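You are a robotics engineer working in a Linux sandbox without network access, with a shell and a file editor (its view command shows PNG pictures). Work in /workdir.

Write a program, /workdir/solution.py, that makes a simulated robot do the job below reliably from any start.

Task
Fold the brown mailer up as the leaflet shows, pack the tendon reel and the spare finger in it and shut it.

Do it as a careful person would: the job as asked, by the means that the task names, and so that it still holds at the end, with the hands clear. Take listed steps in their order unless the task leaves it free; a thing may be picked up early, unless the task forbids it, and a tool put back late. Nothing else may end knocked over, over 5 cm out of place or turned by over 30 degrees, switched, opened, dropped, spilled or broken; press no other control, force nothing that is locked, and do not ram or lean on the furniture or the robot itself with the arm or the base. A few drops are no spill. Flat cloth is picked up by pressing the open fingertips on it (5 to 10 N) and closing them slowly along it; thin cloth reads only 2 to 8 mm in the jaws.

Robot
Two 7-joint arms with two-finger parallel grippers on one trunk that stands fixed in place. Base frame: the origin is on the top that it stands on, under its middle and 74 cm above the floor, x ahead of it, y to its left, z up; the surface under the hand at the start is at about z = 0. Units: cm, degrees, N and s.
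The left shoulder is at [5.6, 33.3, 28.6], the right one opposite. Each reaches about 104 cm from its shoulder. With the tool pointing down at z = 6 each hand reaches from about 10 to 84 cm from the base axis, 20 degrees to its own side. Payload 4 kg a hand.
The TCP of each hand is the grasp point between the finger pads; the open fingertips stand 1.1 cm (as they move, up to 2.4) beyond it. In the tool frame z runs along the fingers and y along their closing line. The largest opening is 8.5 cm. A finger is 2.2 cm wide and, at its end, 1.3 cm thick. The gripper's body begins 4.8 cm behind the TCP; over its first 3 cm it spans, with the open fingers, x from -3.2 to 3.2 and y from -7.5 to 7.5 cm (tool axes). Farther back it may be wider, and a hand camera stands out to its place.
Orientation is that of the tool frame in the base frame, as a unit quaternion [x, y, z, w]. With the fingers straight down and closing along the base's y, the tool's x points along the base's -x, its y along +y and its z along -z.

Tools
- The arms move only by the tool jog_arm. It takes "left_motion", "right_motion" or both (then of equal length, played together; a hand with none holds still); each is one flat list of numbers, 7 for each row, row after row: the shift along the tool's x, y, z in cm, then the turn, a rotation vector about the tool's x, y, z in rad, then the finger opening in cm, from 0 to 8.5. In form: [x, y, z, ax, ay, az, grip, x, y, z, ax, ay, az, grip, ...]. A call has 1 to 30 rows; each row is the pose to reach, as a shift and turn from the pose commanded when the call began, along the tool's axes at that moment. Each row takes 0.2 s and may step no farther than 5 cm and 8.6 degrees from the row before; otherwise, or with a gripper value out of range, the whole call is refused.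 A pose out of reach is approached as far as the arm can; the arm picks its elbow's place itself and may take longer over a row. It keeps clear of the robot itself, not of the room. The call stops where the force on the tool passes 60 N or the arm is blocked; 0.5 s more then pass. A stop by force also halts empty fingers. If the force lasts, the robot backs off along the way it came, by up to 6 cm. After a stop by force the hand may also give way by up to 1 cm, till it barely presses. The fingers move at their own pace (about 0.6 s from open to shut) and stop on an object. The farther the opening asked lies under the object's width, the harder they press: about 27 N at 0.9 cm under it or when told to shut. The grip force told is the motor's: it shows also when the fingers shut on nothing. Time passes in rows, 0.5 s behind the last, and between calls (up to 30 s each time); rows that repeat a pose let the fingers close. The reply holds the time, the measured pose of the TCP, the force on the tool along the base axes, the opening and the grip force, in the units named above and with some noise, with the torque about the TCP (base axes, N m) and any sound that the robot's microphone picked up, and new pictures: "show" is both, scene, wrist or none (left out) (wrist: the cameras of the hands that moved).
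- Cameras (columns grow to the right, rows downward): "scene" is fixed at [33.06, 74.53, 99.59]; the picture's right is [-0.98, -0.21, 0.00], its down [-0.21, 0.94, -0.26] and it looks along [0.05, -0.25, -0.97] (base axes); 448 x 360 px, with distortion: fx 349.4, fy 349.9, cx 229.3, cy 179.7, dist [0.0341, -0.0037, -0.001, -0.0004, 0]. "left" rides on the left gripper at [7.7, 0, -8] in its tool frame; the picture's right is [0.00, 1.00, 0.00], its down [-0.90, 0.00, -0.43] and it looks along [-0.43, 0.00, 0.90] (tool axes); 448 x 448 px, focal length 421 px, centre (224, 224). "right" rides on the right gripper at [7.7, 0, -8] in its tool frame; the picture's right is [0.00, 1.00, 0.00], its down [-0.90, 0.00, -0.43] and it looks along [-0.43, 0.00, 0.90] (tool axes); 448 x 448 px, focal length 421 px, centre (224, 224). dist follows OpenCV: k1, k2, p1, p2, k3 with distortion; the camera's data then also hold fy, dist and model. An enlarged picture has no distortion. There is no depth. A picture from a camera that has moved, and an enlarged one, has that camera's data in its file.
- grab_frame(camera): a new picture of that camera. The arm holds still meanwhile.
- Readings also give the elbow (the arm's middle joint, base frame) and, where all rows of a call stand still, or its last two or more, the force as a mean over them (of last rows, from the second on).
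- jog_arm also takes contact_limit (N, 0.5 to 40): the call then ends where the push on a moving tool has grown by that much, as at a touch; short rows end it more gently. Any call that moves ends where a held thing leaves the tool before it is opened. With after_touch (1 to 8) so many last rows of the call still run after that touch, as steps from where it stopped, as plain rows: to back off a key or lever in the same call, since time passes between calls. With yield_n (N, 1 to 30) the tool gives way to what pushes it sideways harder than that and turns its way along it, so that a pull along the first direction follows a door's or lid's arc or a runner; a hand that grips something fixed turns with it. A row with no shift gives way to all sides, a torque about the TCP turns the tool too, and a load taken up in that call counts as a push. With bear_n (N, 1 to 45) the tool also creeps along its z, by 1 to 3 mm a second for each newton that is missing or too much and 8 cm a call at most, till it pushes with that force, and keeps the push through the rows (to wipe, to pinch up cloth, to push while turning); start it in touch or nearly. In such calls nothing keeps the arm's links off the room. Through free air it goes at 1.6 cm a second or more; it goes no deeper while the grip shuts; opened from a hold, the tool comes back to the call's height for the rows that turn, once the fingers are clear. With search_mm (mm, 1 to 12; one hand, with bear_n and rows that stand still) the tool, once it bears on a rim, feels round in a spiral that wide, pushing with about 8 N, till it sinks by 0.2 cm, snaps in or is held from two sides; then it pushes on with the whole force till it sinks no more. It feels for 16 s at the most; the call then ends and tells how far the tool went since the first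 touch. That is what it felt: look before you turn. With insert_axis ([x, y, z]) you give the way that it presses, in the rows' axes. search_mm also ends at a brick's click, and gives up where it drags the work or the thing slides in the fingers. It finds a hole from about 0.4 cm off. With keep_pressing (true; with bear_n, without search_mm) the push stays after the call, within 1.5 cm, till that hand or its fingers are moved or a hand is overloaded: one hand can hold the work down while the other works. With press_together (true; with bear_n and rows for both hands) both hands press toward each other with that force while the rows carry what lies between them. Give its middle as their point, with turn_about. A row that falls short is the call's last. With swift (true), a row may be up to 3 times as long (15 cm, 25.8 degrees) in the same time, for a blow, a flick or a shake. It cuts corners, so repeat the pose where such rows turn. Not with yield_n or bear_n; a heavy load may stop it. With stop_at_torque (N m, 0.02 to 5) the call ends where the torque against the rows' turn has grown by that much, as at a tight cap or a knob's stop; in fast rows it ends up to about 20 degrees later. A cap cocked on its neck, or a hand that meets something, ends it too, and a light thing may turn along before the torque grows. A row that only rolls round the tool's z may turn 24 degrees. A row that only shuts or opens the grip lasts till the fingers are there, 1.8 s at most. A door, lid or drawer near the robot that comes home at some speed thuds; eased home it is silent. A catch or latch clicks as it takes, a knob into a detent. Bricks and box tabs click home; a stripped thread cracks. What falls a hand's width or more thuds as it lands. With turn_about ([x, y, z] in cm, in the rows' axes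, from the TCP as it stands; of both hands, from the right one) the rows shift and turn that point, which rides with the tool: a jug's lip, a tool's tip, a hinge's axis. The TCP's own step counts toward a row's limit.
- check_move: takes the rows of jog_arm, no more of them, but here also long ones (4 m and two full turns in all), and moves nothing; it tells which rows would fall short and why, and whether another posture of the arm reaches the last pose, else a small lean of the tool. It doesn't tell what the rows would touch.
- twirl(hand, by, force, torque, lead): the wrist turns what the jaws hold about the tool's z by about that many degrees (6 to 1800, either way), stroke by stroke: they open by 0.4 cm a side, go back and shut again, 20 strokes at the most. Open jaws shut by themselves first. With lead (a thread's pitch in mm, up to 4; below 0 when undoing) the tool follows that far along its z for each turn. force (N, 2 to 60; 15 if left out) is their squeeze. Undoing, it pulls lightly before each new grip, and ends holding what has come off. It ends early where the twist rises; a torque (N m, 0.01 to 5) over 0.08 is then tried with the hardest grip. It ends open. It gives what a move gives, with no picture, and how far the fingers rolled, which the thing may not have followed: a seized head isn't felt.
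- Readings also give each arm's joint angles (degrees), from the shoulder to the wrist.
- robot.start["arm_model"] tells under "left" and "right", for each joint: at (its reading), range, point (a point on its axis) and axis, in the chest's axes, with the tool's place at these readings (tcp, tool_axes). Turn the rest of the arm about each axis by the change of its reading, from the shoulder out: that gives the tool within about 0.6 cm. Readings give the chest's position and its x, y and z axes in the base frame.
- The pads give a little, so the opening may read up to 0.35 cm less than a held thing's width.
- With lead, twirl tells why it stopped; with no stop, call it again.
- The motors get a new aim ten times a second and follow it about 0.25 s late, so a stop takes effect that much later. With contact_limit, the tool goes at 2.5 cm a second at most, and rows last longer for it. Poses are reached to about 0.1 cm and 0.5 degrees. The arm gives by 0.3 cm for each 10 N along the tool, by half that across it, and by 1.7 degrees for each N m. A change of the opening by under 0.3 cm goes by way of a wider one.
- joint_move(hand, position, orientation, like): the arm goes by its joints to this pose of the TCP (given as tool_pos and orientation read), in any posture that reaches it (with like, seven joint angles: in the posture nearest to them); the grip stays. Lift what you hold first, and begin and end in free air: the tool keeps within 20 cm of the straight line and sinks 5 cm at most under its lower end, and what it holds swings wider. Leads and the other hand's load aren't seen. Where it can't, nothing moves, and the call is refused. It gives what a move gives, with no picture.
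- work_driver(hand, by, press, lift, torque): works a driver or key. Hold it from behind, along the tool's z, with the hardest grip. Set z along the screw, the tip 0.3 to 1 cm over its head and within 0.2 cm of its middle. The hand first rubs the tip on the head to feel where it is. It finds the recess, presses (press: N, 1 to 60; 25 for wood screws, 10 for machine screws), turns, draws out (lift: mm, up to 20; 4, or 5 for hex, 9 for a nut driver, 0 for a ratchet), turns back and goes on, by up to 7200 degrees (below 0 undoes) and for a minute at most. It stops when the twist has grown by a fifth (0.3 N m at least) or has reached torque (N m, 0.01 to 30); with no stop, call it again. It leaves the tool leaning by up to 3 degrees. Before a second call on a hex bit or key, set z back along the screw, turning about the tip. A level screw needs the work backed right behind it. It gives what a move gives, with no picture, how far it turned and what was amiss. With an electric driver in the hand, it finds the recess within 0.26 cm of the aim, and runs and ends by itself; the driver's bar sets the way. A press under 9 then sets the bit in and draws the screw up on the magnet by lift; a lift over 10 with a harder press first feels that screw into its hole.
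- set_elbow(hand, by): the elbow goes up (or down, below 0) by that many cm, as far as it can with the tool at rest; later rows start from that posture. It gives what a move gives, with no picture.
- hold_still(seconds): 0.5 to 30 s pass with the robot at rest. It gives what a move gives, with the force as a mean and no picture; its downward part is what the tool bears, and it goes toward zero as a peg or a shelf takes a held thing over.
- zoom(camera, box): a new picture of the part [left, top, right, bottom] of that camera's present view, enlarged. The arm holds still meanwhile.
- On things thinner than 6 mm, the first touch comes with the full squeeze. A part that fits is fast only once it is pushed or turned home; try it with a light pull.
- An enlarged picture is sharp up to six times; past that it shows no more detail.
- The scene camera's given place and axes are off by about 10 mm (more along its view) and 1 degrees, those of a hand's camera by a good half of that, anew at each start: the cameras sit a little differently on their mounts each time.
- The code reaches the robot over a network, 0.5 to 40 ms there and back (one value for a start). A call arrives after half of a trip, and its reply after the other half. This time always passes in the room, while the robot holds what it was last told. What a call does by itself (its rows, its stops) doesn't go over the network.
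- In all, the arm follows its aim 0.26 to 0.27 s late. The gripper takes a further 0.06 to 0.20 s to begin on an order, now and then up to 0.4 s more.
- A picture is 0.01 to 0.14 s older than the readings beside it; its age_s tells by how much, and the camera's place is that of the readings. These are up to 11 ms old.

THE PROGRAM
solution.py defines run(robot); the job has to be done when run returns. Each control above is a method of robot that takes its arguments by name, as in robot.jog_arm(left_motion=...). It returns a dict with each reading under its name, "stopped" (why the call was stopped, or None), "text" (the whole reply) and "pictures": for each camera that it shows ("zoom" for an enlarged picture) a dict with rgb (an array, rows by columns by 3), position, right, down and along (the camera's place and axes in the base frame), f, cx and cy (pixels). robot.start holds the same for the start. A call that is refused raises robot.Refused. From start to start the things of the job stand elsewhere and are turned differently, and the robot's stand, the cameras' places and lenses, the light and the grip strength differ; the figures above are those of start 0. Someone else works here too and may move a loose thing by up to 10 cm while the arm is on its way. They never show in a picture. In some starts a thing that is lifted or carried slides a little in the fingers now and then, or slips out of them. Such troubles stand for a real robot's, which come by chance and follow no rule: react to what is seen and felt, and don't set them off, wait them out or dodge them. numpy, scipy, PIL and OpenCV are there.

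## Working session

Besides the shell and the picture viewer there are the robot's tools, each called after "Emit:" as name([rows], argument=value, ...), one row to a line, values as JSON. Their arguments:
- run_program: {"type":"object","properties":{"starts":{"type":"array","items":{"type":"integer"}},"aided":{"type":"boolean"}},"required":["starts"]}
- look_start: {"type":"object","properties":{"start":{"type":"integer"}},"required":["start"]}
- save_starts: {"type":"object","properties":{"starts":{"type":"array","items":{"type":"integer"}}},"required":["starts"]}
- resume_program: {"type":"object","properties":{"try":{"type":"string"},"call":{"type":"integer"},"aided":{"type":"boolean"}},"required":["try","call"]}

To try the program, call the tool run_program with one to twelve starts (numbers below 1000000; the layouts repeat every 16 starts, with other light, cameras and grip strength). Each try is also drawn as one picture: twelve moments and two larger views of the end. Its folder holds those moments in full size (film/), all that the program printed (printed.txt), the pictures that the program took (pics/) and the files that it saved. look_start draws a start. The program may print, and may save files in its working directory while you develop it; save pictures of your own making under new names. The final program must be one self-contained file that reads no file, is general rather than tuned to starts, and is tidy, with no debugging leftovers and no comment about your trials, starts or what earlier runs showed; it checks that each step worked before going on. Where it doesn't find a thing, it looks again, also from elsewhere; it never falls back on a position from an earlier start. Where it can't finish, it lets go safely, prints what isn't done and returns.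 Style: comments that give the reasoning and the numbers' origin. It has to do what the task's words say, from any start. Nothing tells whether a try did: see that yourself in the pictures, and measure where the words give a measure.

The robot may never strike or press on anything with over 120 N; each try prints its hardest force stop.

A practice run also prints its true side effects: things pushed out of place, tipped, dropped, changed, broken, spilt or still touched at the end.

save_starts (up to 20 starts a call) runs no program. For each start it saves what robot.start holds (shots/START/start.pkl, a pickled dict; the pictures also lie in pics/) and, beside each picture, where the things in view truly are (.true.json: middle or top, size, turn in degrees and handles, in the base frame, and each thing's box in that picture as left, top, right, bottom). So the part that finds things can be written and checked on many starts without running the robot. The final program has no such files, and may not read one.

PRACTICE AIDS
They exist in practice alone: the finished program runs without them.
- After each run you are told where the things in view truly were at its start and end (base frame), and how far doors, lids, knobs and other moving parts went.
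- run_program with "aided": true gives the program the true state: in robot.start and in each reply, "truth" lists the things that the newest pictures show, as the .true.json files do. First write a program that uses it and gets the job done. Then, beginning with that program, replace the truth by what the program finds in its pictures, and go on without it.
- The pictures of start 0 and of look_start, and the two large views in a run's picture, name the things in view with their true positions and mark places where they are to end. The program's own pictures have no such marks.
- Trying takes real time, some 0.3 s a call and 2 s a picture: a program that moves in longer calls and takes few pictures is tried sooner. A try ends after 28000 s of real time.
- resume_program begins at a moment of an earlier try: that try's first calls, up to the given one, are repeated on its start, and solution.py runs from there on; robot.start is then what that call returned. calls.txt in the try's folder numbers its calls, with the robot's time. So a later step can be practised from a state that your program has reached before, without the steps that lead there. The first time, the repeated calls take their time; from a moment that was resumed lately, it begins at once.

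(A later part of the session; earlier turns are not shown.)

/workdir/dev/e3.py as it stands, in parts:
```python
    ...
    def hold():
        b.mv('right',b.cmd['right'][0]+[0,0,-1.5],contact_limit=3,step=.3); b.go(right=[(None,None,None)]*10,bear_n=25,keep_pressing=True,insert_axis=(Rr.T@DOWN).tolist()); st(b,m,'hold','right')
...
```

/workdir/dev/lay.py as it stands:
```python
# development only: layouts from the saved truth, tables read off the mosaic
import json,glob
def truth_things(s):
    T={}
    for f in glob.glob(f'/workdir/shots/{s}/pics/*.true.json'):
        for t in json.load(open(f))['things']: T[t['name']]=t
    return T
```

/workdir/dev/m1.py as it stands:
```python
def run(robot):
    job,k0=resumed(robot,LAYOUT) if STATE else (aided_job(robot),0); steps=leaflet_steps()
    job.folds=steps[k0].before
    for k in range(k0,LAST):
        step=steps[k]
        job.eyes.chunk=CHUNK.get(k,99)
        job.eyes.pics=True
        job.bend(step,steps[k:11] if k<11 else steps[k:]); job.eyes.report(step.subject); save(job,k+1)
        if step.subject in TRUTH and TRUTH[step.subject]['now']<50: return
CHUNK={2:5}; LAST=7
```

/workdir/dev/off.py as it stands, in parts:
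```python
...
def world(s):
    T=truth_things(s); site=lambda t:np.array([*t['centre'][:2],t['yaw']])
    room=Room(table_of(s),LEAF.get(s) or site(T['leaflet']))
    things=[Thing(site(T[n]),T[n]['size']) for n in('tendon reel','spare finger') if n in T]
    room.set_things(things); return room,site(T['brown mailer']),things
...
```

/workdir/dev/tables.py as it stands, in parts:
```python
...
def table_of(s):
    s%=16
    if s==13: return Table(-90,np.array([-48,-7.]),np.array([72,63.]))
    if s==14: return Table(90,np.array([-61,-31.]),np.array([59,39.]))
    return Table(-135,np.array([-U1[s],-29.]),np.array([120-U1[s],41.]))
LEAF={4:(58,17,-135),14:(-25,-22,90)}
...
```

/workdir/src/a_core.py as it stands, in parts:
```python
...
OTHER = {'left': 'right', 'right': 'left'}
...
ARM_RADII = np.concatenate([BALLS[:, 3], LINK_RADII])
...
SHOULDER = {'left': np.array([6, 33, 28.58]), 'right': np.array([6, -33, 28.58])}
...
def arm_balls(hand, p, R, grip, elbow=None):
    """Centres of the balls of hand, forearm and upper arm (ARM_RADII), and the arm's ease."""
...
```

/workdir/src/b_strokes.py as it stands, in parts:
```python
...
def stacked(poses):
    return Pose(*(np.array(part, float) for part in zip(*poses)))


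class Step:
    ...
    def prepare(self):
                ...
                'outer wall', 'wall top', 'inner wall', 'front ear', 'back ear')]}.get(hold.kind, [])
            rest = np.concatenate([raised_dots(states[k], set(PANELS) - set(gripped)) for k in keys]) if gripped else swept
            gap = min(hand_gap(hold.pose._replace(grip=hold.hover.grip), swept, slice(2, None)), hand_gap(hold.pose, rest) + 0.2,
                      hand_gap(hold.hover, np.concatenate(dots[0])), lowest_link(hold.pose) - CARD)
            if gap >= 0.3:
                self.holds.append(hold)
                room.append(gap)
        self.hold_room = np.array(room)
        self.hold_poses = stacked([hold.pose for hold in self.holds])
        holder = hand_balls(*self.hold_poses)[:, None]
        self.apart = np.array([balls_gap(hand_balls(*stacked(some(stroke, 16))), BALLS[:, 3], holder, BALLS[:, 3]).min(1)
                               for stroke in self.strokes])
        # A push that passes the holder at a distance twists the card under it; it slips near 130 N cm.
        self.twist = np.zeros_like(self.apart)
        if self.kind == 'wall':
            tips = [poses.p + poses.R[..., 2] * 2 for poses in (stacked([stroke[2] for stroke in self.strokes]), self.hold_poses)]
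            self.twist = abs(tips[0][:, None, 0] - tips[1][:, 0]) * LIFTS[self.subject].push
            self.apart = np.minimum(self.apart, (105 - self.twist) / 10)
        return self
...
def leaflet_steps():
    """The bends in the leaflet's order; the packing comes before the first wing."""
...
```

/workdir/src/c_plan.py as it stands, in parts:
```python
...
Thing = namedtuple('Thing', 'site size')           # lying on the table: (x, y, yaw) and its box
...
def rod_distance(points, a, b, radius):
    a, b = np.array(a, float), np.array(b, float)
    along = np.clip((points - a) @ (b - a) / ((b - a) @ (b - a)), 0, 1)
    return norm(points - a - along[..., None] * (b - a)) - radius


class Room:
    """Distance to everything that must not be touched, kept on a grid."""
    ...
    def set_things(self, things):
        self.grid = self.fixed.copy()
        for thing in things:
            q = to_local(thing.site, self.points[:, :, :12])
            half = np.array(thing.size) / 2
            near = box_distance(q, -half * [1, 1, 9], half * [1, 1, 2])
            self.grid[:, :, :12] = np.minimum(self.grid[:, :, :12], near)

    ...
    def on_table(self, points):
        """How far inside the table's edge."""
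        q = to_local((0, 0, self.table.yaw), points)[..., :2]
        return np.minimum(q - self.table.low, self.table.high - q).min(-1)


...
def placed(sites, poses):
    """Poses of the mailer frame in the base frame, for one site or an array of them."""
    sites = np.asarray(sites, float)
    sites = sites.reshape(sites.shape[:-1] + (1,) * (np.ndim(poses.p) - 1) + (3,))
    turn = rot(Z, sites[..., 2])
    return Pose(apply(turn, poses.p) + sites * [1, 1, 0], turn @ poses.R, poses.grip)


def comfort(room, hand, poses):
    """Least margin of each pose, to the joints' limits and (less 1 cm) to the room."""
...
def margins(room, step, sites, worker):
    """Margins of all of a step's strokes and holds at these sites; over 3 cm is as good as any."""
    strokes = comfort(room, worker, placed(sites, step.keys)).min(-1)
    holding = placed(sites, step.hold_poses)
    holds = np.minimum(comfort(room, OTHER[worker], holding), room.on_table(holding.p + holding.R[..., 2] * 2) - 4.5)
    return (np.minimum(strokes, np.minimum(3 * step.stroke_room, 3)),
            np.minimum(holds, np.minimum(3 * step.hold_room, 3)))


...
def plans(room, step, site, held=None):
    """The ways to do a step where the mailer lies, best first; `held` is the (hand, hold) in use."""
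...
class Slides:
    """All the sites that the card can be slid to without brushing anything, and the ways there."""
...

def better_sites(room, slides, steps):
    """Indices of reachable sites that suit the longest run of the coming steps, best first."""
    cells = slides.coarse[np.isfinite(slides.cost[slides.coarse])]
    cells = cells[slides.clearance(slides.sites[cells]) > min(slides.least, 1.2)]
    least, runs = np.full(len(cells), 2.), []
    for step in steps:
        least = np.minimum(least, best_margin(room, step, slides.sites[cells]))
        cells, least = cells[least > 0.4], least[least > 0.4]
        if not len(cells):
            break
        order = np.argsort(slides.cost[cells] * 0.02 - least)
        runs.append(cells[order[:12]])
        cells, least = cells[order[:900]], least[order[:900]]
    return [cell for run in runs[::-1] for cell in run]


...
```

```bash
cd /workdir && cat src/d_arms.py src/g_job.py
```

```text
# ---------------------------------------------------------------------------- driving the arms

class Arms:
    """The robot's controls in terms of poses in the base frame."""

    def __init__(self, robot):
        self.robot, self.reading, self.clicks = robot, robot.start, 0
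        self.aim = {hand: self.pose(hand) for hand in HANDS}     # what each hand was last told

    def pose(self, hand):
        return Pose(np.array(self.reading[f'{hand}_tool_pos'], float),
                    Rotation.from_quat(self.reading[f'{hand}_orientation']).as_matrix(),
                    float(np.clip(self.reading[f'{hand}_grip_width'], 0, OPEN)))

    def force(self, hand):
        return np.array(self.reading.get(f'{hand}_mean force', self.reading[f'{hand}_wrist_force']), float)

    def torque(self, hand):
        """About the TCP, in N cm."""
        return np.array(self.reading[f'{hand}_wrist_torque'], float) * 100

    def balls(self, hand):
        return arm_balls(hand, *self.pose(hand), np.array(self.reading[f'{hand}_elbow'], float))[0]

    def take(self, reading):
        self.clicks += 'click' in reading['text']
        if 'left_tool_pos' in reading:
            self.reading = reading
        return reading

    def settle(self, hand, turn=False):
        """Count from where the hand is.  After a stop the robot does so too, also for its turn."""
        pose, aim = self.pose(hand), self.aim[hand]
        self.aim[hand] = Pose(pose.p, pose.R if turn else aim.R, aim.grip)

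    def move(self, hand, poses, stride=4.6, swing=8.2, **options):
        """Run through these poses, a row each or more if far apart.  Returns why it stopped."""
        rows, last = [], self.aim[hand]
        for pose in poses:
            turn = rotvec(last.R.T @ pose.R)
            count = int(max(norm(pose.p - last.p) / stride, np.degrees(norm(turn)) / swing)) + 1
            rows += [Pose(last.p + (pose.p - last.p) * share, last.R @ Rotation.from_rotvec(turn * share).as_matrix(), pose.grip)
                     for share in np.arange(1, count + 1) / count]
            last = pose
        while rows:
            origin = self.aim[hand]
            batch = list(itertools.takewhile(lambda row: norm(rotvec(origin.R.T @ row.R)) < 2.6, rows[:30]))
            motion = [float(value) for row in batch
                      for value in (*(row.p - origin.p) @ origin.R, *rotvec(origin.R.T @ row.R), row.grip)]
            reading = self.take(self.robot.jog_arm(**{f'{hand}_motion': motion}, **options))
            self.aim[hand], rows = batch[-1], rows[len(batch):]
            if reading['stopped']:
                self.settle(hand, True)
            elif 'bear_n' in options:
                # The robot has crept on by itself, and its aim lies ahead by what the arm gives.
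                way = origin.R @ options['insert_axis']
                give = options['bear_n'] * (0.015 + 0.015 * (way @ origin.R[:, 2]) ** 2)
                crept = way * ((self.pose(hand).p - batch[-1].p) @ way + give)
                self.aim[hand], *rows = [row._replace(p=row.p + crept) for row in [batch[-1]] + rows]
            if reading['stopped'] and 'held thing left' in reading['stopped']:
                # Also told when fingertips merely come off the card: go on from the nearest row.
                nearest = np.argmin([norm(row.p - self.aim[hand].p) for row in batch])
                rows = batch[nearest + 1:] + rows
            elif reading['stopped']:
                return reading['stopped']
        return None

    def raise_elbow(self, hand):
        """The elbow drifts sideways over long ways; the planner counts on its being up."""
        pose = self.pose(hand)
        if norm(posture(hand, pose.p, pose.R)[0] - self.reading[f'{hand}_elbow']) > 6:
            self.take(self.robot.set_elbow(hand=hand, by=6))
            print('   elbow', hand, posture(hand, pose.p, pose.R)[0], self.reading[f'{hand}_elbow'])  #dev

    def shift(self, hand, by, **options):
        return self.move(hand, [self.aim[hand]._replace(p=self.aim[hand].p + by)], **options)

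    def grip(self, hand, opening):
        self.move(hand, [self.aim[hand]._replace(grip=opening)] * 5)

    def touch(self, hand, by, force, stride=0.2):
        """Go slowly until something is felt."""
        return self.shift(hand, by, stride=stride, contact_limit=force) is not None

    def bear(self, hand, poses, force, way=-Z, **options):
        """Run through poses while the robot keeps up a push."""
        return self.move(hand, poses, bear_n=force, insert_axis=(way @ self.aim[hand].R).tolist(), **options)


# ---------------------------------------------------------------------------- the job

class Job:
    def __init__(self, robot):
        self.arms = Arms(robot)
        self.room = self.site = None
        self.folds = {}
        self.held = None                  # (hand, hold) while the card is being held
        self.anchor = None                # the holder's pose and the site when it first touched

    # ------------------------------------------------------------------ getting about

    def card_dots(self):
        return raised_dots({}) if self.site is None else to_world(self.site, raised_dots(self.folds))

    def fly(self, hand, goal, load=()):
        """Take the hand through free air, if there is a way."""
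        arms = self.arms
        arms.settle(hand)
        route = air_route(self.room, hand, arms.aim[hand], goal, arms.balls(OTHER[hand]), self.card_dots(), load)
        if route is None:
            return False
        # The route's poses are 1.5 cm apart: take longer strides except next to its ends.
        rows = [pose for k, pose in enumerate(route, 1 - len(route))
                if k % (2 if min(-k, k + len(route)) < 7 else 3) == 0]
        stopped = arms.move(hand, rows)
        miss = arms.pose(hand)
        if stopped or norm(miss.p - goal.p) > 1 or norm(rotvec(miss.R.T @ goal.R)) > 0.06:
            raise Trouble(f'the {hand} hand did not get where it was sent ({stopped or "out of reach"})')
        arms.raise_elbow(hand)
        arms.settle(hand)
        return True

    def make_way(self, hand, poses):
        """Put an idle hand where the other one can take these poses."""
        avoid = arm_balls(OTHER[hand], *poses)[0]
        if balls_gap(self.arms.balls(hand), ARM_RADII, avoid, ARM_RADII).min() < 4 or self.arms.pose(hand).p[2] < 25:
            avoid = np.concatenate([avoid, self.arms.balls(OTHER[hand])[None]])
            for pose in resting_poses(self.room, hand, self.arms.aim[hand], avoid)[:40:8]:
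                if self.fly(hand, pose):
                    return

    def travel(self, hand, goal, load=()):
        if self.fly(hand, goal, load):
            return
        if not self.held:
            self.make_way(OTHER[hand], stacked([goal]))
            if self.fly(hand, goal, load):
                return
        raise Trouble(f'no free way for the {hand} hand')

    # ------------------------------------------------------------------ holding the card

    def take_hold(self, hand, hold, force):
        arms = self.arms
        pose = placed(self.site, hold.pose)
        self.travel(hand, placed(self.site, hold.hover))
        if hold.kind == 'pinch':
            astride = backed_off(placed(self.site, hold.hover), -7)
            if arms.move(hand, [astride], contact_limit=5):
                raise Trouble('a finger met the front wall from above')
            arms.move(hand, [pose._replace(grip=3.5)] + [pose] * 5)
            self.anchor = pose, self.site
        else:
            arms.move(hand, [pose._replace(p=pose.p + Z * 0.7)], stride=1.5)
            if not arms.touch(hand, -1.3 * Z, 2.5):
                raise Trouble('nothing to hold down where the card should be')
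            self.anchor = arms.pose(hand), self.site
            arms.bear(hand, [arms.aim[hand]] * 8, force, keep_pressing=True)
            self.even_out(hand, force)
        self.held = hand, hold
        self.follow_holder()

    def even_out(self, hand, force):
        """The arm twists under load: share the push between both tips and take out any drag."""
        arms = self.arms
        for _ in range(3):
            pose, push, aim = arms.pose(hand), arms.force(hand), arms.aim[hand]
            tip = pose.p + pose.R[:, 2] * tip_z(pose.grip)
            axis = unit(np.cross(pose.R[:, 1], Z))
            torque = (arms.torque(hand) - np.cross(tip - pose.p, push)) @ axis
            if abs(torque) < 0.8 * force and norm(push[:2]) < 0.15 * force:
                break
            turn = rot(axis, torque * 0.02)                       # the wrist gives 0.017 degrees per N cm
            evened = Pose(tip + turn @ (aim.p - tip) + push * [1, 1, 0] / 35, turn @ aim.R, aim.grip)
            arms.bear(hand, [evened] * 4, force, keep_pressing=True)

    def follow_holder(self):
        """The card goes with the fingers that hold it, which give a little under load."""
        (then, site), now = self.anchor, self.arms.pose(self.held[0])
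        turn = wrap(heading(now.R @ then.R.T @ X))
        tips = [pose.p + pose.R[:, 2] * tip_z(now.grip) for pose in (then, now)]
        centre = tips[1] + rot(Z, turn) @ (site * [1, 1, 0] - tips[0])
        self.site = np.array([*centre[:2], site[2] + turn])

    def let_go(self):
        if not self.held:
            return
        arms, (hand, hold) = self.arms, self.held
        arms.settle(hand)
        if hold.kind == 'pinch':
            arms.move(hand, [arms.aim[hand]._replace(grip=3.5)] * 3 + [backed_off(placed(self.site, hold.hover), -7)] * 2)
        else:
            arms.bear(hand, [arms.aim[hand]] * 6, 2.5)            # ease off first, or the card is flicked along
            self.follow_holder()
            arms.shift(hand, Z * 1.5, stride=0.5)
        self.held = None
        arms.move(hand, [placed(self.site, hold.hover)], stride=2)

    def slide(self, route):
        """Draw the card along these sites, taking a new hold wherever the last one runs out."""
        arms, dots, k = self.arms, raised_dots(self.folds), 0
        unheld = raised_dots(self.folds, set(PANELS) - {'front wall'})
        pinched = 'front wall' in self.folds
        holds = [hold for hold in HOLDS if hold.kind in (('pinch',) if pinched else ('base', 'flap'))
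                 and min(hand_gap(hold.pose, dots, slice(2, None)), hand_gap(hold.pose, unheld), hand_gap(hold.hover, dots)) > 0.5]
        poses = placed(route, stacked([hold.pose for hold in holds]))
        support = 9 if pinched else self.room.on_table(poses.p + poses.R[..., 2] * 2) - 4.5
        margin = {hand: np.minimum(comfort(self.room, hand, poses), support) for hand in HANDS}
        while k < len(route) - 1:
            options = []
            for hand in HANDS:
                least = np.minimum.accumulate(margin[hand][k:])
                options += [(run - 1, min(least[run - 1, j], 3) - holds[j].pose.R[2, 2] * 4, hand, j)
                            for j, run in enumerate((least > 0.3).sum(0)) if run > 1]
            if not options:
                raise Trouble('no hand can slide the card any further')
            run, _, hand, j = max(options)
            self.let_go()
            self.make_way(OTHER[hand], Pose(poses.p[k:k + run + 1, j], poses.R[k:k + run + 1, j], OPEN))
            self.take_hold(hand, holds[j], 8)
            # Aim at the planned sites, whatever the hold has done to the card.
            aim = arms.aim[hand]
            grasp = Pose(to_local(self.site, aim.p), rot(Z, -self.site[2]) @ aim.R, aim.grip)
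            rows = [placed(site, grasp) for site in route[k + 1:k + run + 1]]
            if pinched:
                arms.move(hand, [row._replace(p=row.p + Z * 0.1) for row in rows] + rows[-1:])
            else:
                arms.bear(hand, [aim._replace(p=row.p) for row in rows], 8, stride=0.5)
            self.follow_holder()
            self.let_go()
            k += run

    # ------------------------------------------------------------------ bending

    def press_edge(self, hand, beside, out, push):
        """Slide a fingertip along the table until it presses on the card's edge.

        The card is 2.4 mm thick and the arm finds its aim to 1 mm, so the tip's height is set by
        force: it bears lightly on the table, where the arm gives 1 cm for 33 N.
        """
        arms = self.arms
        arms.move(hand, [beside._replace(p=beside.p + Z * 0.6)], stride=1.5)
        if not arms.touch(hand, -1.0 * Z, 2.5):
            raise Trouble('the table was not felt beside the card')
        table = arms.pose(hand).p[2]
        lightly = min(0.5 * push, 4)
        arms.shift(hand, Z * (arms.force(hand)[2] - lightly) / 33)
        arms.shift(hand, -out * 0.8, stride=0.4)
        for attempt in range(6):
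            force, above = arms.force(hand), arms.pose(hand).p[2] - table
            self.eyes.probe(f'h{above:.2f}')  #dev
            if above > CARD / 2:
                return False
            # More than this, and the push might all be the table's friction.
            if attempt and 0.8 < force[2] < push and force @ out > max(0.6 * force[2] + 0.3 * push, 0.7 * push):
                return True
            rise = (force[2] - lightly) / 33 - max(above, 0) * (force[2] < 0.8)
            arms.bear(hand, [arms.aim[hand]._replace(p=arms.aim[hand].p + Z * rise)] * 10, push, -out)
        return True

    def start_flap(self, hand, lift, beside):
        """Lift a flat flap by its edge until it stays a little above the table.

        Returns where the tool met the edge, or None if the edge slipped off.
        """
        arms, turn = self.arms, rot(Z, self.site[2])
        out = turn @ lift.out
        pressing = self.press_edge(hand, beside, out, lift.push)
        felt, edge, carried = arms.pose(hand), arms.aim[hand], False
        if pressing:
            give = lift.push / 22                                 # arm and card give 1 cm for 22 N
            arc = [edge._replace(p=edge.p + out * give + turn @ swung(
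                       lift, {name: share * angle for name, angle in lift.top.items()}, give))
                   for share in np.r_[np.arange(0.04, 0.6, 0.05), 0.7, 0.85, 1, 1, 1]]
            if lift.panel != 'tuck flap':
                arms.bear(hand, arc, lift.push, -out)
            else:                                                 # a constant push would buckle the lid
                arms.move(hand, arc)
            carried = norm(arms.force(hand)) > 2
            self.eyes.probe('top', True)  #dev
            arms.move(hand, [*arc[-4:-8:-1], arc[-7]._replace(p=arc[-7].p + out * (give + 2.2))])
        arms.move(hand, [beside._replace(p=felt.p + out * 1.8 + Z * 0.7)])
        arms.settle(hand)
        self.eyes.probe('rest', True)  #dev
        return felt.p if carried else None

    def stroke(self, step, plan):
        arms, hand = self.arms, plan.worker
        path = [placed(self.site, pose) for pose in plan.stroke]
        if step.kind == 'side':
            # The holder tilts the card about the far side's crease.
            out, level = rot(Z, self.site[2]) @ X * SIGN[step.subject], arms.aim[OTHER[hand]]
            tilt = self.site * [1, 1, 0] - out * HALF_X, rot(np.cross(out, Z), SIDE_TILT)
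            path = [swivelled(pose, *tilt) for pose in path]
        self.travel(hand, path[0])
        if step.kind == 'side':
            arms.move(OTHER[hand], [swivelled(level, *tilt)] * 2, swing=1)
            arms.move(hand, [path[1]], stride=1.5)
            arms.bear(hand, [arms.aim[hand]] * 12, 3.5, -out)
            self.eyes.probe('edge', True)  #dev
            offset, path = out * ((arms.aim[hand].p - path[2].p) @ out + 0.2), path[3:]
        elif step.kind == 'wall':
            lift = LIFTS[step.subject]
            for _ in range(4):
                felt = self.start_flap(hand, lift, path[1])
                if felt is not None:
                    break
            else:
                raise Trouble('the edge kept slipping off the finger')
            # Take the edge anew, now well up on the finger, and go on from where it is felt.
            out, offset = rot(Z, self.site[2]) @ lift.out, felt - path[2].p
            path[7] = path[7]._replace(p=path[7].p + out * 0.3)
            arms.move(hand, [pose._replace(p=pose.p + offset) for pose in path[4:8]], stride=2.5)
            arms.bear(hand, [arms.aim[hand]] * 9, 0.7 * lift.push, -out)
            self.eyes.probe('again')  #dev
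            offset, path = offset + out * ((arms.aim[hand].p - path[7].p - offset) @ out + 0.3), path[8:]
        elif step.kind == 'tuck':
            arms.move(hand, [path[1]], stride=1.5)
            if not arms.touch(hand, -2.0 * Z, 2):
                raise Trouble('the edge of the tuck flap was not felt')
            offset, path = arms.aim[hand].p - path[2].p, path[3:]
        else:
            if arms.move(hand, [path[1]], contact_limit=5):
                raise Trouble('the finger met the card too early')
            offset, path = 0, path[2:]
        if step.kind == 'upright':
            # Near 150 degrees the ears come up against the sides; from there on it takes force and time.
            lowest = np.argmin([pose.p[2] for pose in path])
            arms.move(hand, path[:lowest])
            arms.bear(hand, [arms.aim[hand]] * 60, 35)
            self.eyes.probe('press', True)  #dev
            path = path[lowest:]
        self.eyes.note(step, plan, offset)
        stopped = self.eyes.run(hand, [pose._replace(p=pose.p + offset) for pose in path])
        if step.kind == 'side':
            arms.move(OTHER[hand], [level] * 2, swing=1)
        if stopped:
            raise Trouble(stopped)

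    def bend(self, step, coming):
        plan = next(plans(self.room, step, self.site, self.held), None)
        if plan is None or plan.margin < 0.3:
            self.let_go()
            slides = Slides(self.room, self.site, self.folds)
            for cell in better_sites(self.room, slides, coming):
                if next(plans(self.room, step, slides.sites[cell]), None):
                    self.slide(slides.route(cell))
                    self.eyes.find_card()
                    break
            plan = next(plans(self.room, step, self.site), None)
            if plan is None:
                raise Trouble('no place where both hands can work on the card')
        holder = OTHER[plan.worker]
        if not self.held or self.held[0] != holder or self.held[1] is not plan.hold:
            self.let_go()
            self.make_way(plan.worker, placed(self.site, stacked([plan.hold.hover, plan.hold.pose])))
            self.take_hold(holder, plan.hold, 12 if plan.hold.kind == 'rim' else 36)
        self.stroke(step, plan)
        self.folds = step.after
        self.follow_holder()
```

```bash
cd /workdir && cat dev/aid.py; cat dev/off.py; cat dev/diag.py; ls runs | tail -15
```

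```text
# ======================= development stand-ins (truth) =======================
import pickle,os,time
from PIL import Image
np.set_printoptions(precision=2,suppress=True,linewidth=200)
TRUTH={}
def _take(self,r,old=Arms.take):
    for t in r.get('truth') or []:
        if t['name']!='lid': TRUTH[t['name'].replace('brown mailer ','')]=dict(t,at=r.get('t'))
    if r.get('stopped') and 'as much as was asked' not in r['stopped']: print('   stop:',r['stopped'][:150])
    for ln in r['text'].split('\n'):
        if 'out of reach' in ln or 'sound' in ln.lower() or 'click' in ln: print('   ~',ln[:200])
    NCALL[0]+=1
    return old(self,r)
NCALL=[-1]
Arms.take=_take
SHORT=lambda n:''.join(w[0] for w in n.split()) if n not in('lid','left lid wing','right lid wing') else {'lid':'lid','left lid wing':'lwing','right lid wing':'rwing'}[n]
def angles(): return ' '.join(f"{SHORT(k)}={t['now']:.0f}" for k,t in sorted(TRUTH.items()) if 'now' in t and abs(t['now'])>.6)
def tsite(n): t=TRUTH[n]; return np.array([*t['centre'][:2],t['yaw']],float)
class Eyes:
    def __init__(s,job): s.job=job; job.arms.take(job.arms.robot.start); s.k=0; s.chunk=99
    def find_card(s):
        s.snap(); j=s.job; t=tsite('brown mailer')
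        if j.site is not None: print('  site error',to_local(j.site,t*[1,1,0])[:2],wrap(t[2]-j.site[2]).round(1))
        j.site=t; print('  ',s.changes())
    def snap(s,name=None,half=17):
        a=s.job.arms; j=s.job
        if not hasattr(s,'sc'): s.sc=a.take(a.robot.grab_frame(camera='scene'))['pictures']['scene']
        if j.site is None: return
        p=s.sc; d=to_world(j.site,[0,2,5])-p['position']; z=d@p['along']; u=p['f']*(d@p['right'])/z+p['cx']; v=p['f']*(d@p['down'])/z+p['cy']; w=p['f']*half/z
        r=a.take(a.robot.zoom(camera='scene',box=[int(b) for b in(max(0,u-w),max(0,v-w*.8),min(448,u+w),min(360,v+w*.8))]))
        s.k+=1; Image.fromarray(r['pictures']['zoom']['rgb']).save(f'z{s.k:02d}{name or ""}.png')
    def note(s,step,plan,offset):
        s.snap(); print('  ',s.changes()); j=s.job; R=plan.stroke[2].R; H=plan.hold.pose
        print(f'{step.subject}: {plan.worker} margin {plan.margin:.1f} axis',-R[:,2],'cam',R[:,0],'tip',plan.stroke[2].p+R[:,2]*2.4,'| hold',plan.hold.kind,H.p+H.R[:,2]*2,-H.R[:,2],'| offset',rot(Z,-j.site[2])@(offset+np.zeros(3)),'call',NCALL[0])
    def run(s,hand,path):
        a=s.job.arms; j=s.job
        for k in range(0,len(path),s.chunk):
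            st=a.move(hand,path[k:k+s.chunk])
            if s.chunk<99:
                F=a.force(hand); e=a.pose(hand).p-a.aim[hand].p
                if getattr(s,'pics',0): s.snap()
                print(f'   {min(k+s.chunk,len(path))}/{len(path)} z{s.k} F',(F@rot(Z,j.site[2])).round(1),'err',e@rot(Z,j.site[2]),'g %.2f'%a.pose(hand).grip,s.changes(),'H',(a.force(OTHER[hand])@rot(Z,j.site[2])).round(0))
            if st: return st
    def changes(s):
        now=dict(w.split('=') for w in angles().split()); t=tsite('brown mailer'); j=s.job
        now['e']=','.join('%.1f'%v for v in (*to_local(j.site,t*[1,1,0])[:2],wrap(t[2]-j.site[2])))
        old=getattr(s,'old',{}); s.old=now
        return ' '.join(f'{k}={now.get(k,0)}' for k in sorted({*now,*old}) if now.get(k)!=old.get(k))
    def probe(s,label,look=False):
        j=s.job; a=j.arms; h=OTHER[j.held[0]]; F=a.force(h)@rot(Z,j.site[2])
        if look: a.take(a.robot.grab_frame(camera='scene'))
        print(f' [{label} {F.round(1)}',angles() if look else '',end=']\n' if label=='rest' else ']',flush=True)
    def report(s,label):
        s.snap(label.replace(' ','_')); j=s.job; t=tsite('brown mailer')
        print(f'== {label} t={j.arms.reading["t"]:.0f} call {NCALL[0]} z{s.k}:',angles(),'| site',j.site,'err',to_local(j.site,t*[1,1,0])[:2],wrap(t[2]-j.site[2]).round(1),TRUTH['brown mailer'].get('tilt'),flush=True)
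def aided_job(robot,layout=None):
    job=Job(robot); job.eyes.snap()
    if layout is None: layout=min(LAY,key=lambda k:norm(LAY[k]['brown mailer']-tsite('brown mailer')))
    job.room=Room(table_of(layout),LEAF.get(layout) or LAY[layout]['leaflet'])
    job.room.set_things([Thing(tsite(n) if n in TRUTH else LAY[layout][n],z) for n,z in(('tendon reel',(5,5,1.7)),('spare finger',(11.5,1.8,1.9))) if n in TRUTH or n in LAY[layout]])
    job.site=tsite('brown mailer'); return job
def save(job,k):
    h=job.held and (job.held[0],[i for i,x in enumerate(HOLDS) if x is job.held[1]][0])
    pickle.dump(dict(k=k,site=job.site,folds=job.folds,call=NCALL[0],held=h,anchor=job.anchor and (tuple(job.anchor[0]),job.anchor[1]),aim={h:tuple(p) for h,p in job.arms.aim.items()},truth=TRUTH,extra=getattr(job,'extra',None)),open(f'state{k}.pkl','wb'))
def resumed(robot,layout):
    import base64
    d=pickle.loads(base64.b64decode(STATE)); TRUTH.update(d['truth']); job=Job(robot); NCALL[0]=d['call']
    job.room=Room(table_of(layout),LEAF.get(layout) or LAY[layout]['leaflet'])
    if d['k']<=11: job.room.set_things([Thing(LAY[layout][n],z) for n,z in(('tendon reel',(5,5,1.7)),('spare finger',(11.5,1.8,1.9)))])
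    job.site,job.folds=d['site'],d['folds']; job.held=d['held'] and (d['held'][0],HOLDS[d['held'][1]]); job.anchor=d['anchor'] and (Pose(*d['anchor'][0]),d['anchor'][1])
    job.arms.aim={h:Pose(*p) for h,p in d['aim'].items()}; job.extra=d['extra']
    return job,d['k']
STATE=None
def ft(job,label=''):
    a=job.arms; M=rot(Z,job.site[2]); r=a.reading; out=f'{label:8s}'
    for h in HANDS:
        P=a.pose(h); out+=f" {h[0]}: tip{to_local(job.site,P.p+P.R[:,2]*tip_z(P.grip))} F{(a.force(h)@M).round(1)} T{(np.array(r[h+'_wrist_torque'])@M*100).round(0)}"
    print(out,flush=True)
import sys,time,glob,pickle,os
exec(''.join(open(f).read() for f in sorted(glob.glob('/workdir/src/[abc]_*.py'))+['/workdir/dev/lay.py','/workdir/dev/tables.py']))
np.set_printoptions(precision=1,suppress=True,linewidth=200)
def world(s):
    T=truth_things(s); site=lambda t:np.array([*t['centre'][:2],t['yaw']])
    room=Room(table_of(s),LEAF.get(s) or site(T['leaflet']))
    things=[Thing(site(T[n]),T[n]['size']) for n in('tendon reel','spare finger') if n in T]
    room.set_things(things); return room,site(T['brown mailer']),things
if __name__=='__main__':
    steps=[s.prepare() for s in leaflet_steps()]
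    for s in map(int,sys.argv[1:]):
        t=time.time(); room,site,things=world(s); print('== layout',s,site)
        k=0; line=''
        while k<len(steps):
            if k==11: room.set_things([])
            p=next(plans(room,steps[k],site),None)
            if p is None or p.margin<.3:
                sl=Slides(room,site,steps[k].before); c=better_sites(room,sl,steps[k:11] if k<11 else steps[k:])
                c=[i for i in c if next(plans(room,steps[k],sl.sites[i]),None)]
                if not c: line+=f'\n   STUCK at {steps[k].subject} reachable {np.isfinite(sl.cost).sum()} least {sl.least:.1f}'; break
                site=sl.sites[c[0]]; line+=f'\n   slide {sl.cost[c[0]]:.0f} to {site}: '; p=next(plans(room,steps[k],site))
            line+=f' {k}{p.worker[0]}{p.margin:.1f}'; k+=1
        print(line,f'  ({time.time()-t:.0f}s)',flush=True)
exec(open('/workdir/dev/off.py').read().split("if __name__")[0])
import collections
def why(s,show=12):
    states=[f for _,f in s.make(*s.choices[0])]; keys=sorted({0,1,*some(range(2,len(states)),14)})
    D={k:{n:raised_dots(states[k],[n]) for n in PANELS} for k in keys}; res=[]
    for c in s.choices:
        st=[p for p,_ in s.make(*c)]; worst=(9,)
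        for k in keys:
            worst=min(worst,(lowest_link(st[k])-CARD,k,'table',0))
            for n,d in D[k].items():
                if len(d)<2: continue
                t=n in s.touched; g=hand_gap(st[k],d,slice(2,None) if t else slice(None))+.6*t
                if g<worst[0]: worst=(g,k,n,int(np.argmin([hand_gap(st[k],d,slice(i,i+1)) if i>1 or not t else 9 for i in range(12)])))
        res.append((round(float(worst[0]),2),*worst[1:],c))
    res.sort(reverse=True); print(len(states),'rows; ok',sum(r[0]>=.3 for r in res),'of',len(res))
    for r in res[:show]: print('  ',r)
    print(collections.Counter((r[2],r[3],r[1]) for r in res if -1.2<r[0]<.3).most_common(10))
if __name__=='__main__': why(leaflet_steps()[int(sys.argv[1])],int(sys.argv[2]) if len(sys.argv)>2 else 12)
031_start2
032_start2
033_start2
034_start2
035_start2
036_start2
037_start2
038_start2
039_start2
040_start2
041_start2
042_start2
043_start2
044_start2
045_start2
```

```bash
cd /workdir && sed -i 's/^CHUNK=.*/CHUNK={7:7,8:4}; LAST=11/' dev/m1.py && ./rs runs/035_start2 2 dev/m1.py
```

```text
resume 035_start2 call 57
```

Emit:
resume_program(try="035_start2", call=57, aided=true)

```text
start 2: the program crashed; ended at 168 s after 18 calls; force stops 0; side effects: none; picture: runs/046_start2/film.png
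truly, at the start (base frame, cm): brown mailer middle [27.5, 43.4, 0.1], turned -108.0 degrees; tendon reel middle [49.2, 59.3, 0.9], turned 172.0 degrees; brown mailer inside top [27.9, 43.3, 0.3], turned -108.0 degrees; spare finger middle [38.3, 64.7, 1.0], turned -44.0 degrees; brown mailer back wall middle [35.3, 40.9, 0.1], turned to -0.0 degrees (shut 90.0, open 0.0); leaflet middle [57.6, 15.3, 13.3], turned -138.0 degrees; brown mailer left back ear middle [38.4, 51.0, 0.1], turned to 0.0 degrees (shut 90.0, open 0.0); brown mailer lid middle [42.9, 38.4, 0.1], turned to -0.0 degrees (shut 90.0, open 0.0); brown mailer left lid wing middle [46.0, 47.8, 0.1], turned to 0.0 degrees (shut 90.0, open 0.0); brown mailer left outer wall middle [31.2, 54.6, 0.1], turned to -0.0 degrees (shut 90.0, open 0.0); brown mailer left wall top middle [32.2, 57.7, 0.1], turned to -0.0 degrees (shut 90.0, open 0.0); brown mailer tuck flap middle [50.2, 36.0, 0.1], turned to -0.0 degrees (shut 90.0, open 0.0); brown mailer right back ear middle [31.8, 30.8, 0.1], turned to 0.0 degrees (shut 90.0, open 0.0); brown mailer right lid wing middle [39.8, 28.9, 0.1], turned to 0.0 degrees (shut 90.0, open 0.0); brown mailer left inner wall middle [33.2, 60.8, 0.1], turned to -0.0 degrees (shut 90.0, open 0.0); brown mailer front wall middle [19.8, 45.9, 0.1], turned to 0.0 degrees (shut 90.0, open 0.0)
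truly, at the end (base frame, cm): brown mailer middle [27.4, 43.4, 0.1], turned -107.0 degrees; tendon reel middle [49.2, 59.3, 0.9], turned 172.0 degrees; brown mailer inside top [27.8, 43.3, 0.3], turned -107.0 degrees; spare finger middle [38.3, 64.7, 1.0], turned -44.0 degrees; brown mailer right front ear middle [18.3, 35.1, 2.8], turned to -1.1 degrees (shut 90.0, open 0.0); brown mailer right outer wall middle [23.9, 32.2, 0.1], turned to 0.0 degrees (shut 90.0, open 0.0); brown mailer front wall middle [21.5, 45.3, 2.9], turned to 69.4 degrees (shut 90.0, open 0.0); brown mailer right lid wing middle [32.0, 31.5, 10.1], turned to 0.0 degrees (shut 90.0, open 0.0); brown mailer right wall top middle [22.9, 29.0, 0.1], turned to -0.2 degrees (shut 90.0, open 0.0); brown mailer right back ear middle [30.7, 31.9, 3.1], turned to -45.7 degrees (shut 90.0, open 0.0); brown mailer right inner wall middle [21.9, 26.0, 0.1], turned to 0.2 degrees (shut 90.0, open 0.0); brown mailer back wall middle [32.1, 41.9, 3.2], turned to 93.5 degrees (shut 90.0, open 0.0); brown mailer lid middle [34.9, 41.0, 10.1], turned to -41.8 degrees (shut 90.0, open 0.0); brown mailer tuck flap middle [39.5, 39.6, 16.1], turned to -0.3 degrees (shut 90.0, open 0.0); brown mailer left front ear middle [24.8, 55.4, 2.8], turned to -1.1 degrees (shut 90.0, open 0.0); brown mailer left lid wing middle [37.9, 50.5, 10.1], turned to 0.1 degrees (shut 90.0, open 0.0)
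truly, parts that move: brown mailer back wall turns from 90 (shut) to 0 (open) degrees: -0 at the start, -0 to 166.7 on the way, 93.5 at the end; brown mailer left back ear turns from 90 (shut) to 0 (open) degrees: 0 at the start, -80.3 to 0.1 on the way, -45.7 at the end; brown mailer lid turns from 90 (shut) to 0 (open) degrees: -0 at the start, -80.7 to 18.5 on the way, -41.8 at the end; brown mailer left lid wing turns from 90 (shut) to 0 (open) degrees: 0 at the start, 0 to 0.1 on the way, 0.1 at the end; brown mailer left outer wall turns from 90 (shut) to 0 (open) degrees: -0 at the start, -0 to -0 on the way, -0 at the end; brown mailer left wall top turns from 90 (shut) to 0 (open) degrees: -0 at the start, -0 to -0 on the way, -0 at the end; brown mailer tuck flap turns from 90 (shut) to 0 (open) degrees: -0 at the start, -1.9 to 3.2 on the way, -0.3 at the end; brown mailer right back ear turns from 90 (shut) to 0 (open) degrees: 0 at the start, -80.3 to 0.1 on the way, -45.7 at the end
 [press [ 7.6 -4.1 34.6] bw=167 fw=70 lbe=-80 lfe=-1 lid=-81 rbe=-80 rfe=-1 riw=1 rwt=-1 tf=3]   bw=167 e=0.7,-0.2,-0.2 fw=70 lbe=-80 lfe=-1 lid=-81 rbe=-80 rfe=-1 riw=1 rwt=-1 tf=3
back wall: left margin 1.8 axis [-0.    0.28  0.96] cam [1. 0. 0.] tip [-4.   11.45 16.21] | hold flap [17.63 -0.04  0.39] [0.3  0.17 0.94] | offset [0. 0. 0.] call 66
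== back wall t=146 call 68 z2: bw=95 fw=70 lbe=-46 lfe=-1 lid=-42 rbe=-46 rfe=-1 riw=1 rwt=-1 | site [  28.08   44.12 -108.27] err [ 0.8  -0.45] 0.3 0
   stop: stopped in row 5 (right hand): the held thing left the tool; the commanded pose is now the measured one
   ~ right hand out of reach, approached as far as the arm can: row 1 (row 1: the arm would meet the other arm; short by 0.3 cm and 4.0 degrees)
Traceback (most recent call last):
  File "solution.py", line 1513, in run
    job.bend(step,steps[k:11] if k<11 else steps[k:]); job.eyes.report(step.subject); save(job,k+1)
    ~~~~~~~~^^^^^^^^^^^^^^^^^^^^^^^^^^^^^^^^^^^^^^^^^
  File "solution.py", line 1410, in bend
    self.take_hold(holder, plan.hold, 12 if plan.hold.kind == 'rim' else 36)
    ~~~~~~~~~~~~~~^^^^^^^^^^^^^^^^^^^^^^^^^^^^^^^^^^^^^^^^^^^^^^^^^^^^^^^^^^
  File "solution.py", line 1199, in take_hold
    self.travel(hand, placed(self.site, hold.hover))
    ~~~~~~~~~~~^^^^^^^^^^^^^^^^^^^^^^^^^^^^^^^^^^^^^
  File "solution.py", line 1186, in travel
    if self.fly(hand, goal, load):
       ~~~~~~~~^^^^^^^^^^^^^^^^^^
  File "solution.py", line 1171, in fly
    raise Trouble(f'the {hand} hand did not get where it was sent ({stopped or "out of reach"})')
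<run_path>.Trouble: the right hand did not get where it was sent (out of reach)
```

View /workdir/runs/046_start2/film.png

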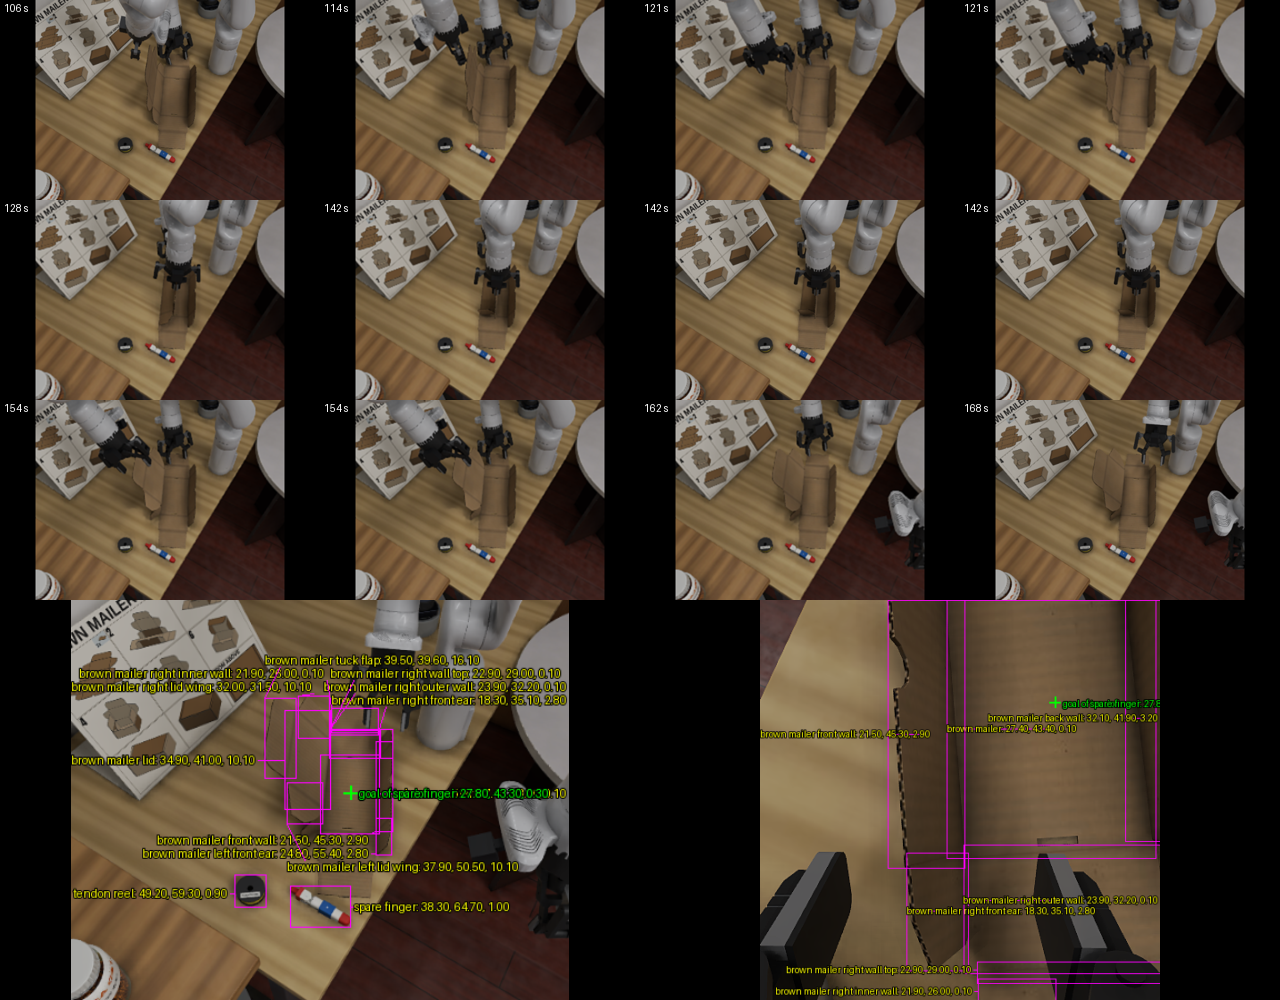

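```bash
cd /workdir && tail -14 runs/046_start2/calls.txt | cut -c1-400; ls runs/046_start2
```

```text
62 135.1 s jog_arm
63 141.6 s jog_arm
64 141.6 s grab_frame
65 141.7 s grab_frame
66 141.7 s zoom
67 146.1 s jog_arm
68 146.1 s zoom
69 153.5 s jog_arm
70 155.1 s jog_arm
71 156.4 s jog_arm
72 157.4 s jog_arm
73 162.2 s jog_arm
74 167.6 s jog_arm
75 168.3 s jog_arm
calls.txt
film
film.png
pics
printed.txt
solution.py
state3.pkl
z01.png
z02back_wall.png
```

```bash
cd /workdir && cat > /tmp/a.py <<'E'
exec(open('/workdir/dev/off.py').read().split("if __name__")[0])
d=pickle.load(open('/workdir/runs/046_start2/state3.pkl','rb'))
room,site,things=world(2); site=d['site']; steps=leaflet_steps()
p=next(plans(room,steps[3],site)); print(p.margin,p.worker,p.hold.kind,p.hold.side)
for P in (p.hold.hover,p.hold.pose):
    W=placed(site,P); b=arm_balls(OTHER[p.worker],*W)[0]
    print(W.p,W.R[:,2],W.R[:,0]); g=rod_distance(b,SHOULDER['left']-40*Z,SHOULDER['left'],4.7)-ARM_RADII; print(g); print(b[np.argmin(g)])
print({h:(v[0]) for h,v in d['aim'].items()})
E
python /tmp/a.py; grep -n "check_move" dev/*.py | head -5; cat dev/m6.py
```

```text
0.4212653636932373 left pinch right
[19.1 36.3 11.1] [ 0.2  0.5 -0.9] [0.3 0.8 0.5]
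[10.7  9.7 12.6 10.4  5.1  2.8  0.9 -0.5  3.9  1.7  7.6  7.1  2.3  2.3  3.4  6.2 36.2 30.  24.  18.  12.3 51.1 46.7 42.9 39.8 37.5]
[12.4 34.6 17.7]
[21.1 39.4  5.1] [ 0.2  0.5 -0.9] [0.3 0.8 0.5]
[11.2  9.8 14.8 12.4 10.3  8.   4.3  2.5  6.3  3.5 10.7  9.5  5.1  3.3  2.9  3.  30.2 24.2 18.4 12.8  7.7 50.3 45.2 40.4 36.2 32.8]
[14.4 37.6 11.7]
{'left': array([41.3, 44.1, 22.8]), 'right': array([22.6, 26.6,  2.1])}
dev/lib0.py:72:        return s.r.check_move(**{h+'_motion':[float(v) for p,R,g in poses for v in(*(R0.T@(p-p0)),*rv(R0.T@R),g)]})
def run(robot):
    arms=Arms(robot); r=robot.start
    for h in HANDS:
        P=arms.pose(h); print(h,P.p,r[h+'_joint angles'],r[h+'_elbow'],posture(h,P.p,P.R))
    print(r['text'][:600])
```

```bash
cd /workdir && python - <<'E'
import re
p='src/b_strokes.py'; s=open(p).read()
s=s.replace("""        self.hold_poses = stacked([hold.pose for hold in self.holds])
""","""        self.hold_poses = stacked([hold.pose for hold in self.holds])
        self.hovers = stacked([hold.hover for hold in self.holds])
""")
open(p,'w').write(s)
p='src/c_plan.py'; s=open(p).read()
s=s.replace("""    holds = np.minimum(comfort(room, OTHER[worker], holding), room.on_table(holding.p + holding.R[..., 2] * 2) - 4.5)
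""","""    holds = np.minimum.reduce([comfort(room, OTHER[worker], holding), comfort(room, OTHER[worker], placed(sites, step.hovers)),
                               room.on_table(holding.p + holding.R[..., 2] * 2) - 4.5])
""")
s=s.replace("""def better_sites(room, slides, steps):""","""def better_sites(room, slides, steps, wanted):""")
s=s.replace("cells, least = cells[least > 0.4], least[least > 0.4]","cells, least = cells[least > wanted], least[least > wanted]")
open(p,'w').write(s)
E
cat > dev/off.py <<'E'
import sys,time,glob,pickle,os
exec(''.join(open(f).read() for f in sorted(glob.glob('/workdir/src/[abc]_*.py'))+['/workdir/dev/lay.py','/workdir/dev/tables.py']))
np.set_printoptions(precision=1,suppress=True,linewidth=200)
def world(s):
    T=truth_things(s); site=lambda t:np.array([*t['centre'][:2],t['yaw']])
    room=Room(table_of(s),LEAF.get(s) or site(T['leaflet']))
    things=[Thing(site(T[n]),T[n]['size']) for n in('tendon reel','spare finger') if n in T]
    room.set_things(things); return room,site(T['brown mailer']),things
if __name__=='__main__':
    steps=[s.prepare() for s in leaflet_steps()]
    print('best possible',[round(float(np.minimum(np.minimum(3*s.stroke_room[:,None],3*s.hold_room),2*s.apart).max()),1) for s in steps])
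    for s in map(int,sys.argv[1:]):
        t=time.time(); room,site,things=world(s); print('== layout',s,site)
        k=0; line=''
        while k<len(steps):
            if k==11: room.set_things([])
            p=next(plans(room,steps[k],site),None)
            if p is None or p.margin<(.8 if k else .2):
                sl=Slides(room,site,steps[k].before); c=better_sites(room,sl,steps[k:11] if k<11 else steps[k:],.9)
                c=[i for i in c if next(plans(room,steps[k],sl.sites[i]),None)]
                if not c and p is None: line+=f'\n   STUCK at {steps[k].subject} reachable {np.isfinite(sl.cost).sum()} least {sl.least:.1f}'; break
                if c: site=sl.sites[c[0]]; line+=f'\n   slide {sl.cost[c[0]]:.0f} to {site}: '; p=next(plans(room,steps[k],site))
            line+=f' {k}{p.worker[0]}{p.margin:.1f}'; k+=1
        print(line,f'  ({time.time()-t:.0f}s)',flush=True)
E
(timeout 550 python dev/off.py 2 0 4 > /tmp/o1 2>&1 & timeout 550 python dev/off.py 13 14 12 > /tmp/o2 2>&1; wait); cat /tmp/o1 /tmp/o2
```

```text
Traceback (most recent call last):
  File "/workdir/dev/off.py", line 10, in <module>
    steps=[s.prepare() for s in leaflet_steps()]
           ~~~~~~~~~^^
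  File "<string>", line 677, in prepare
  File "<string>", line 630, in stacked
TypeError: Pose.__new__() missing 3 required positional arguments: 'p', 'R', and 'grip'
Traceback (most recent call last):
  File "/workdir/dev/off.py", line 10, in <module>
    steps=[s.prepare() for s in leaflet_steps()]
           ~~~~~~~~~^^
  File "<string>", line 677, in prepare
  File "<string>", line 630, in stacked
TypeError: Pose.__new__() missing 3 required positional arguments: 'p', 'R', and 'grip'
```

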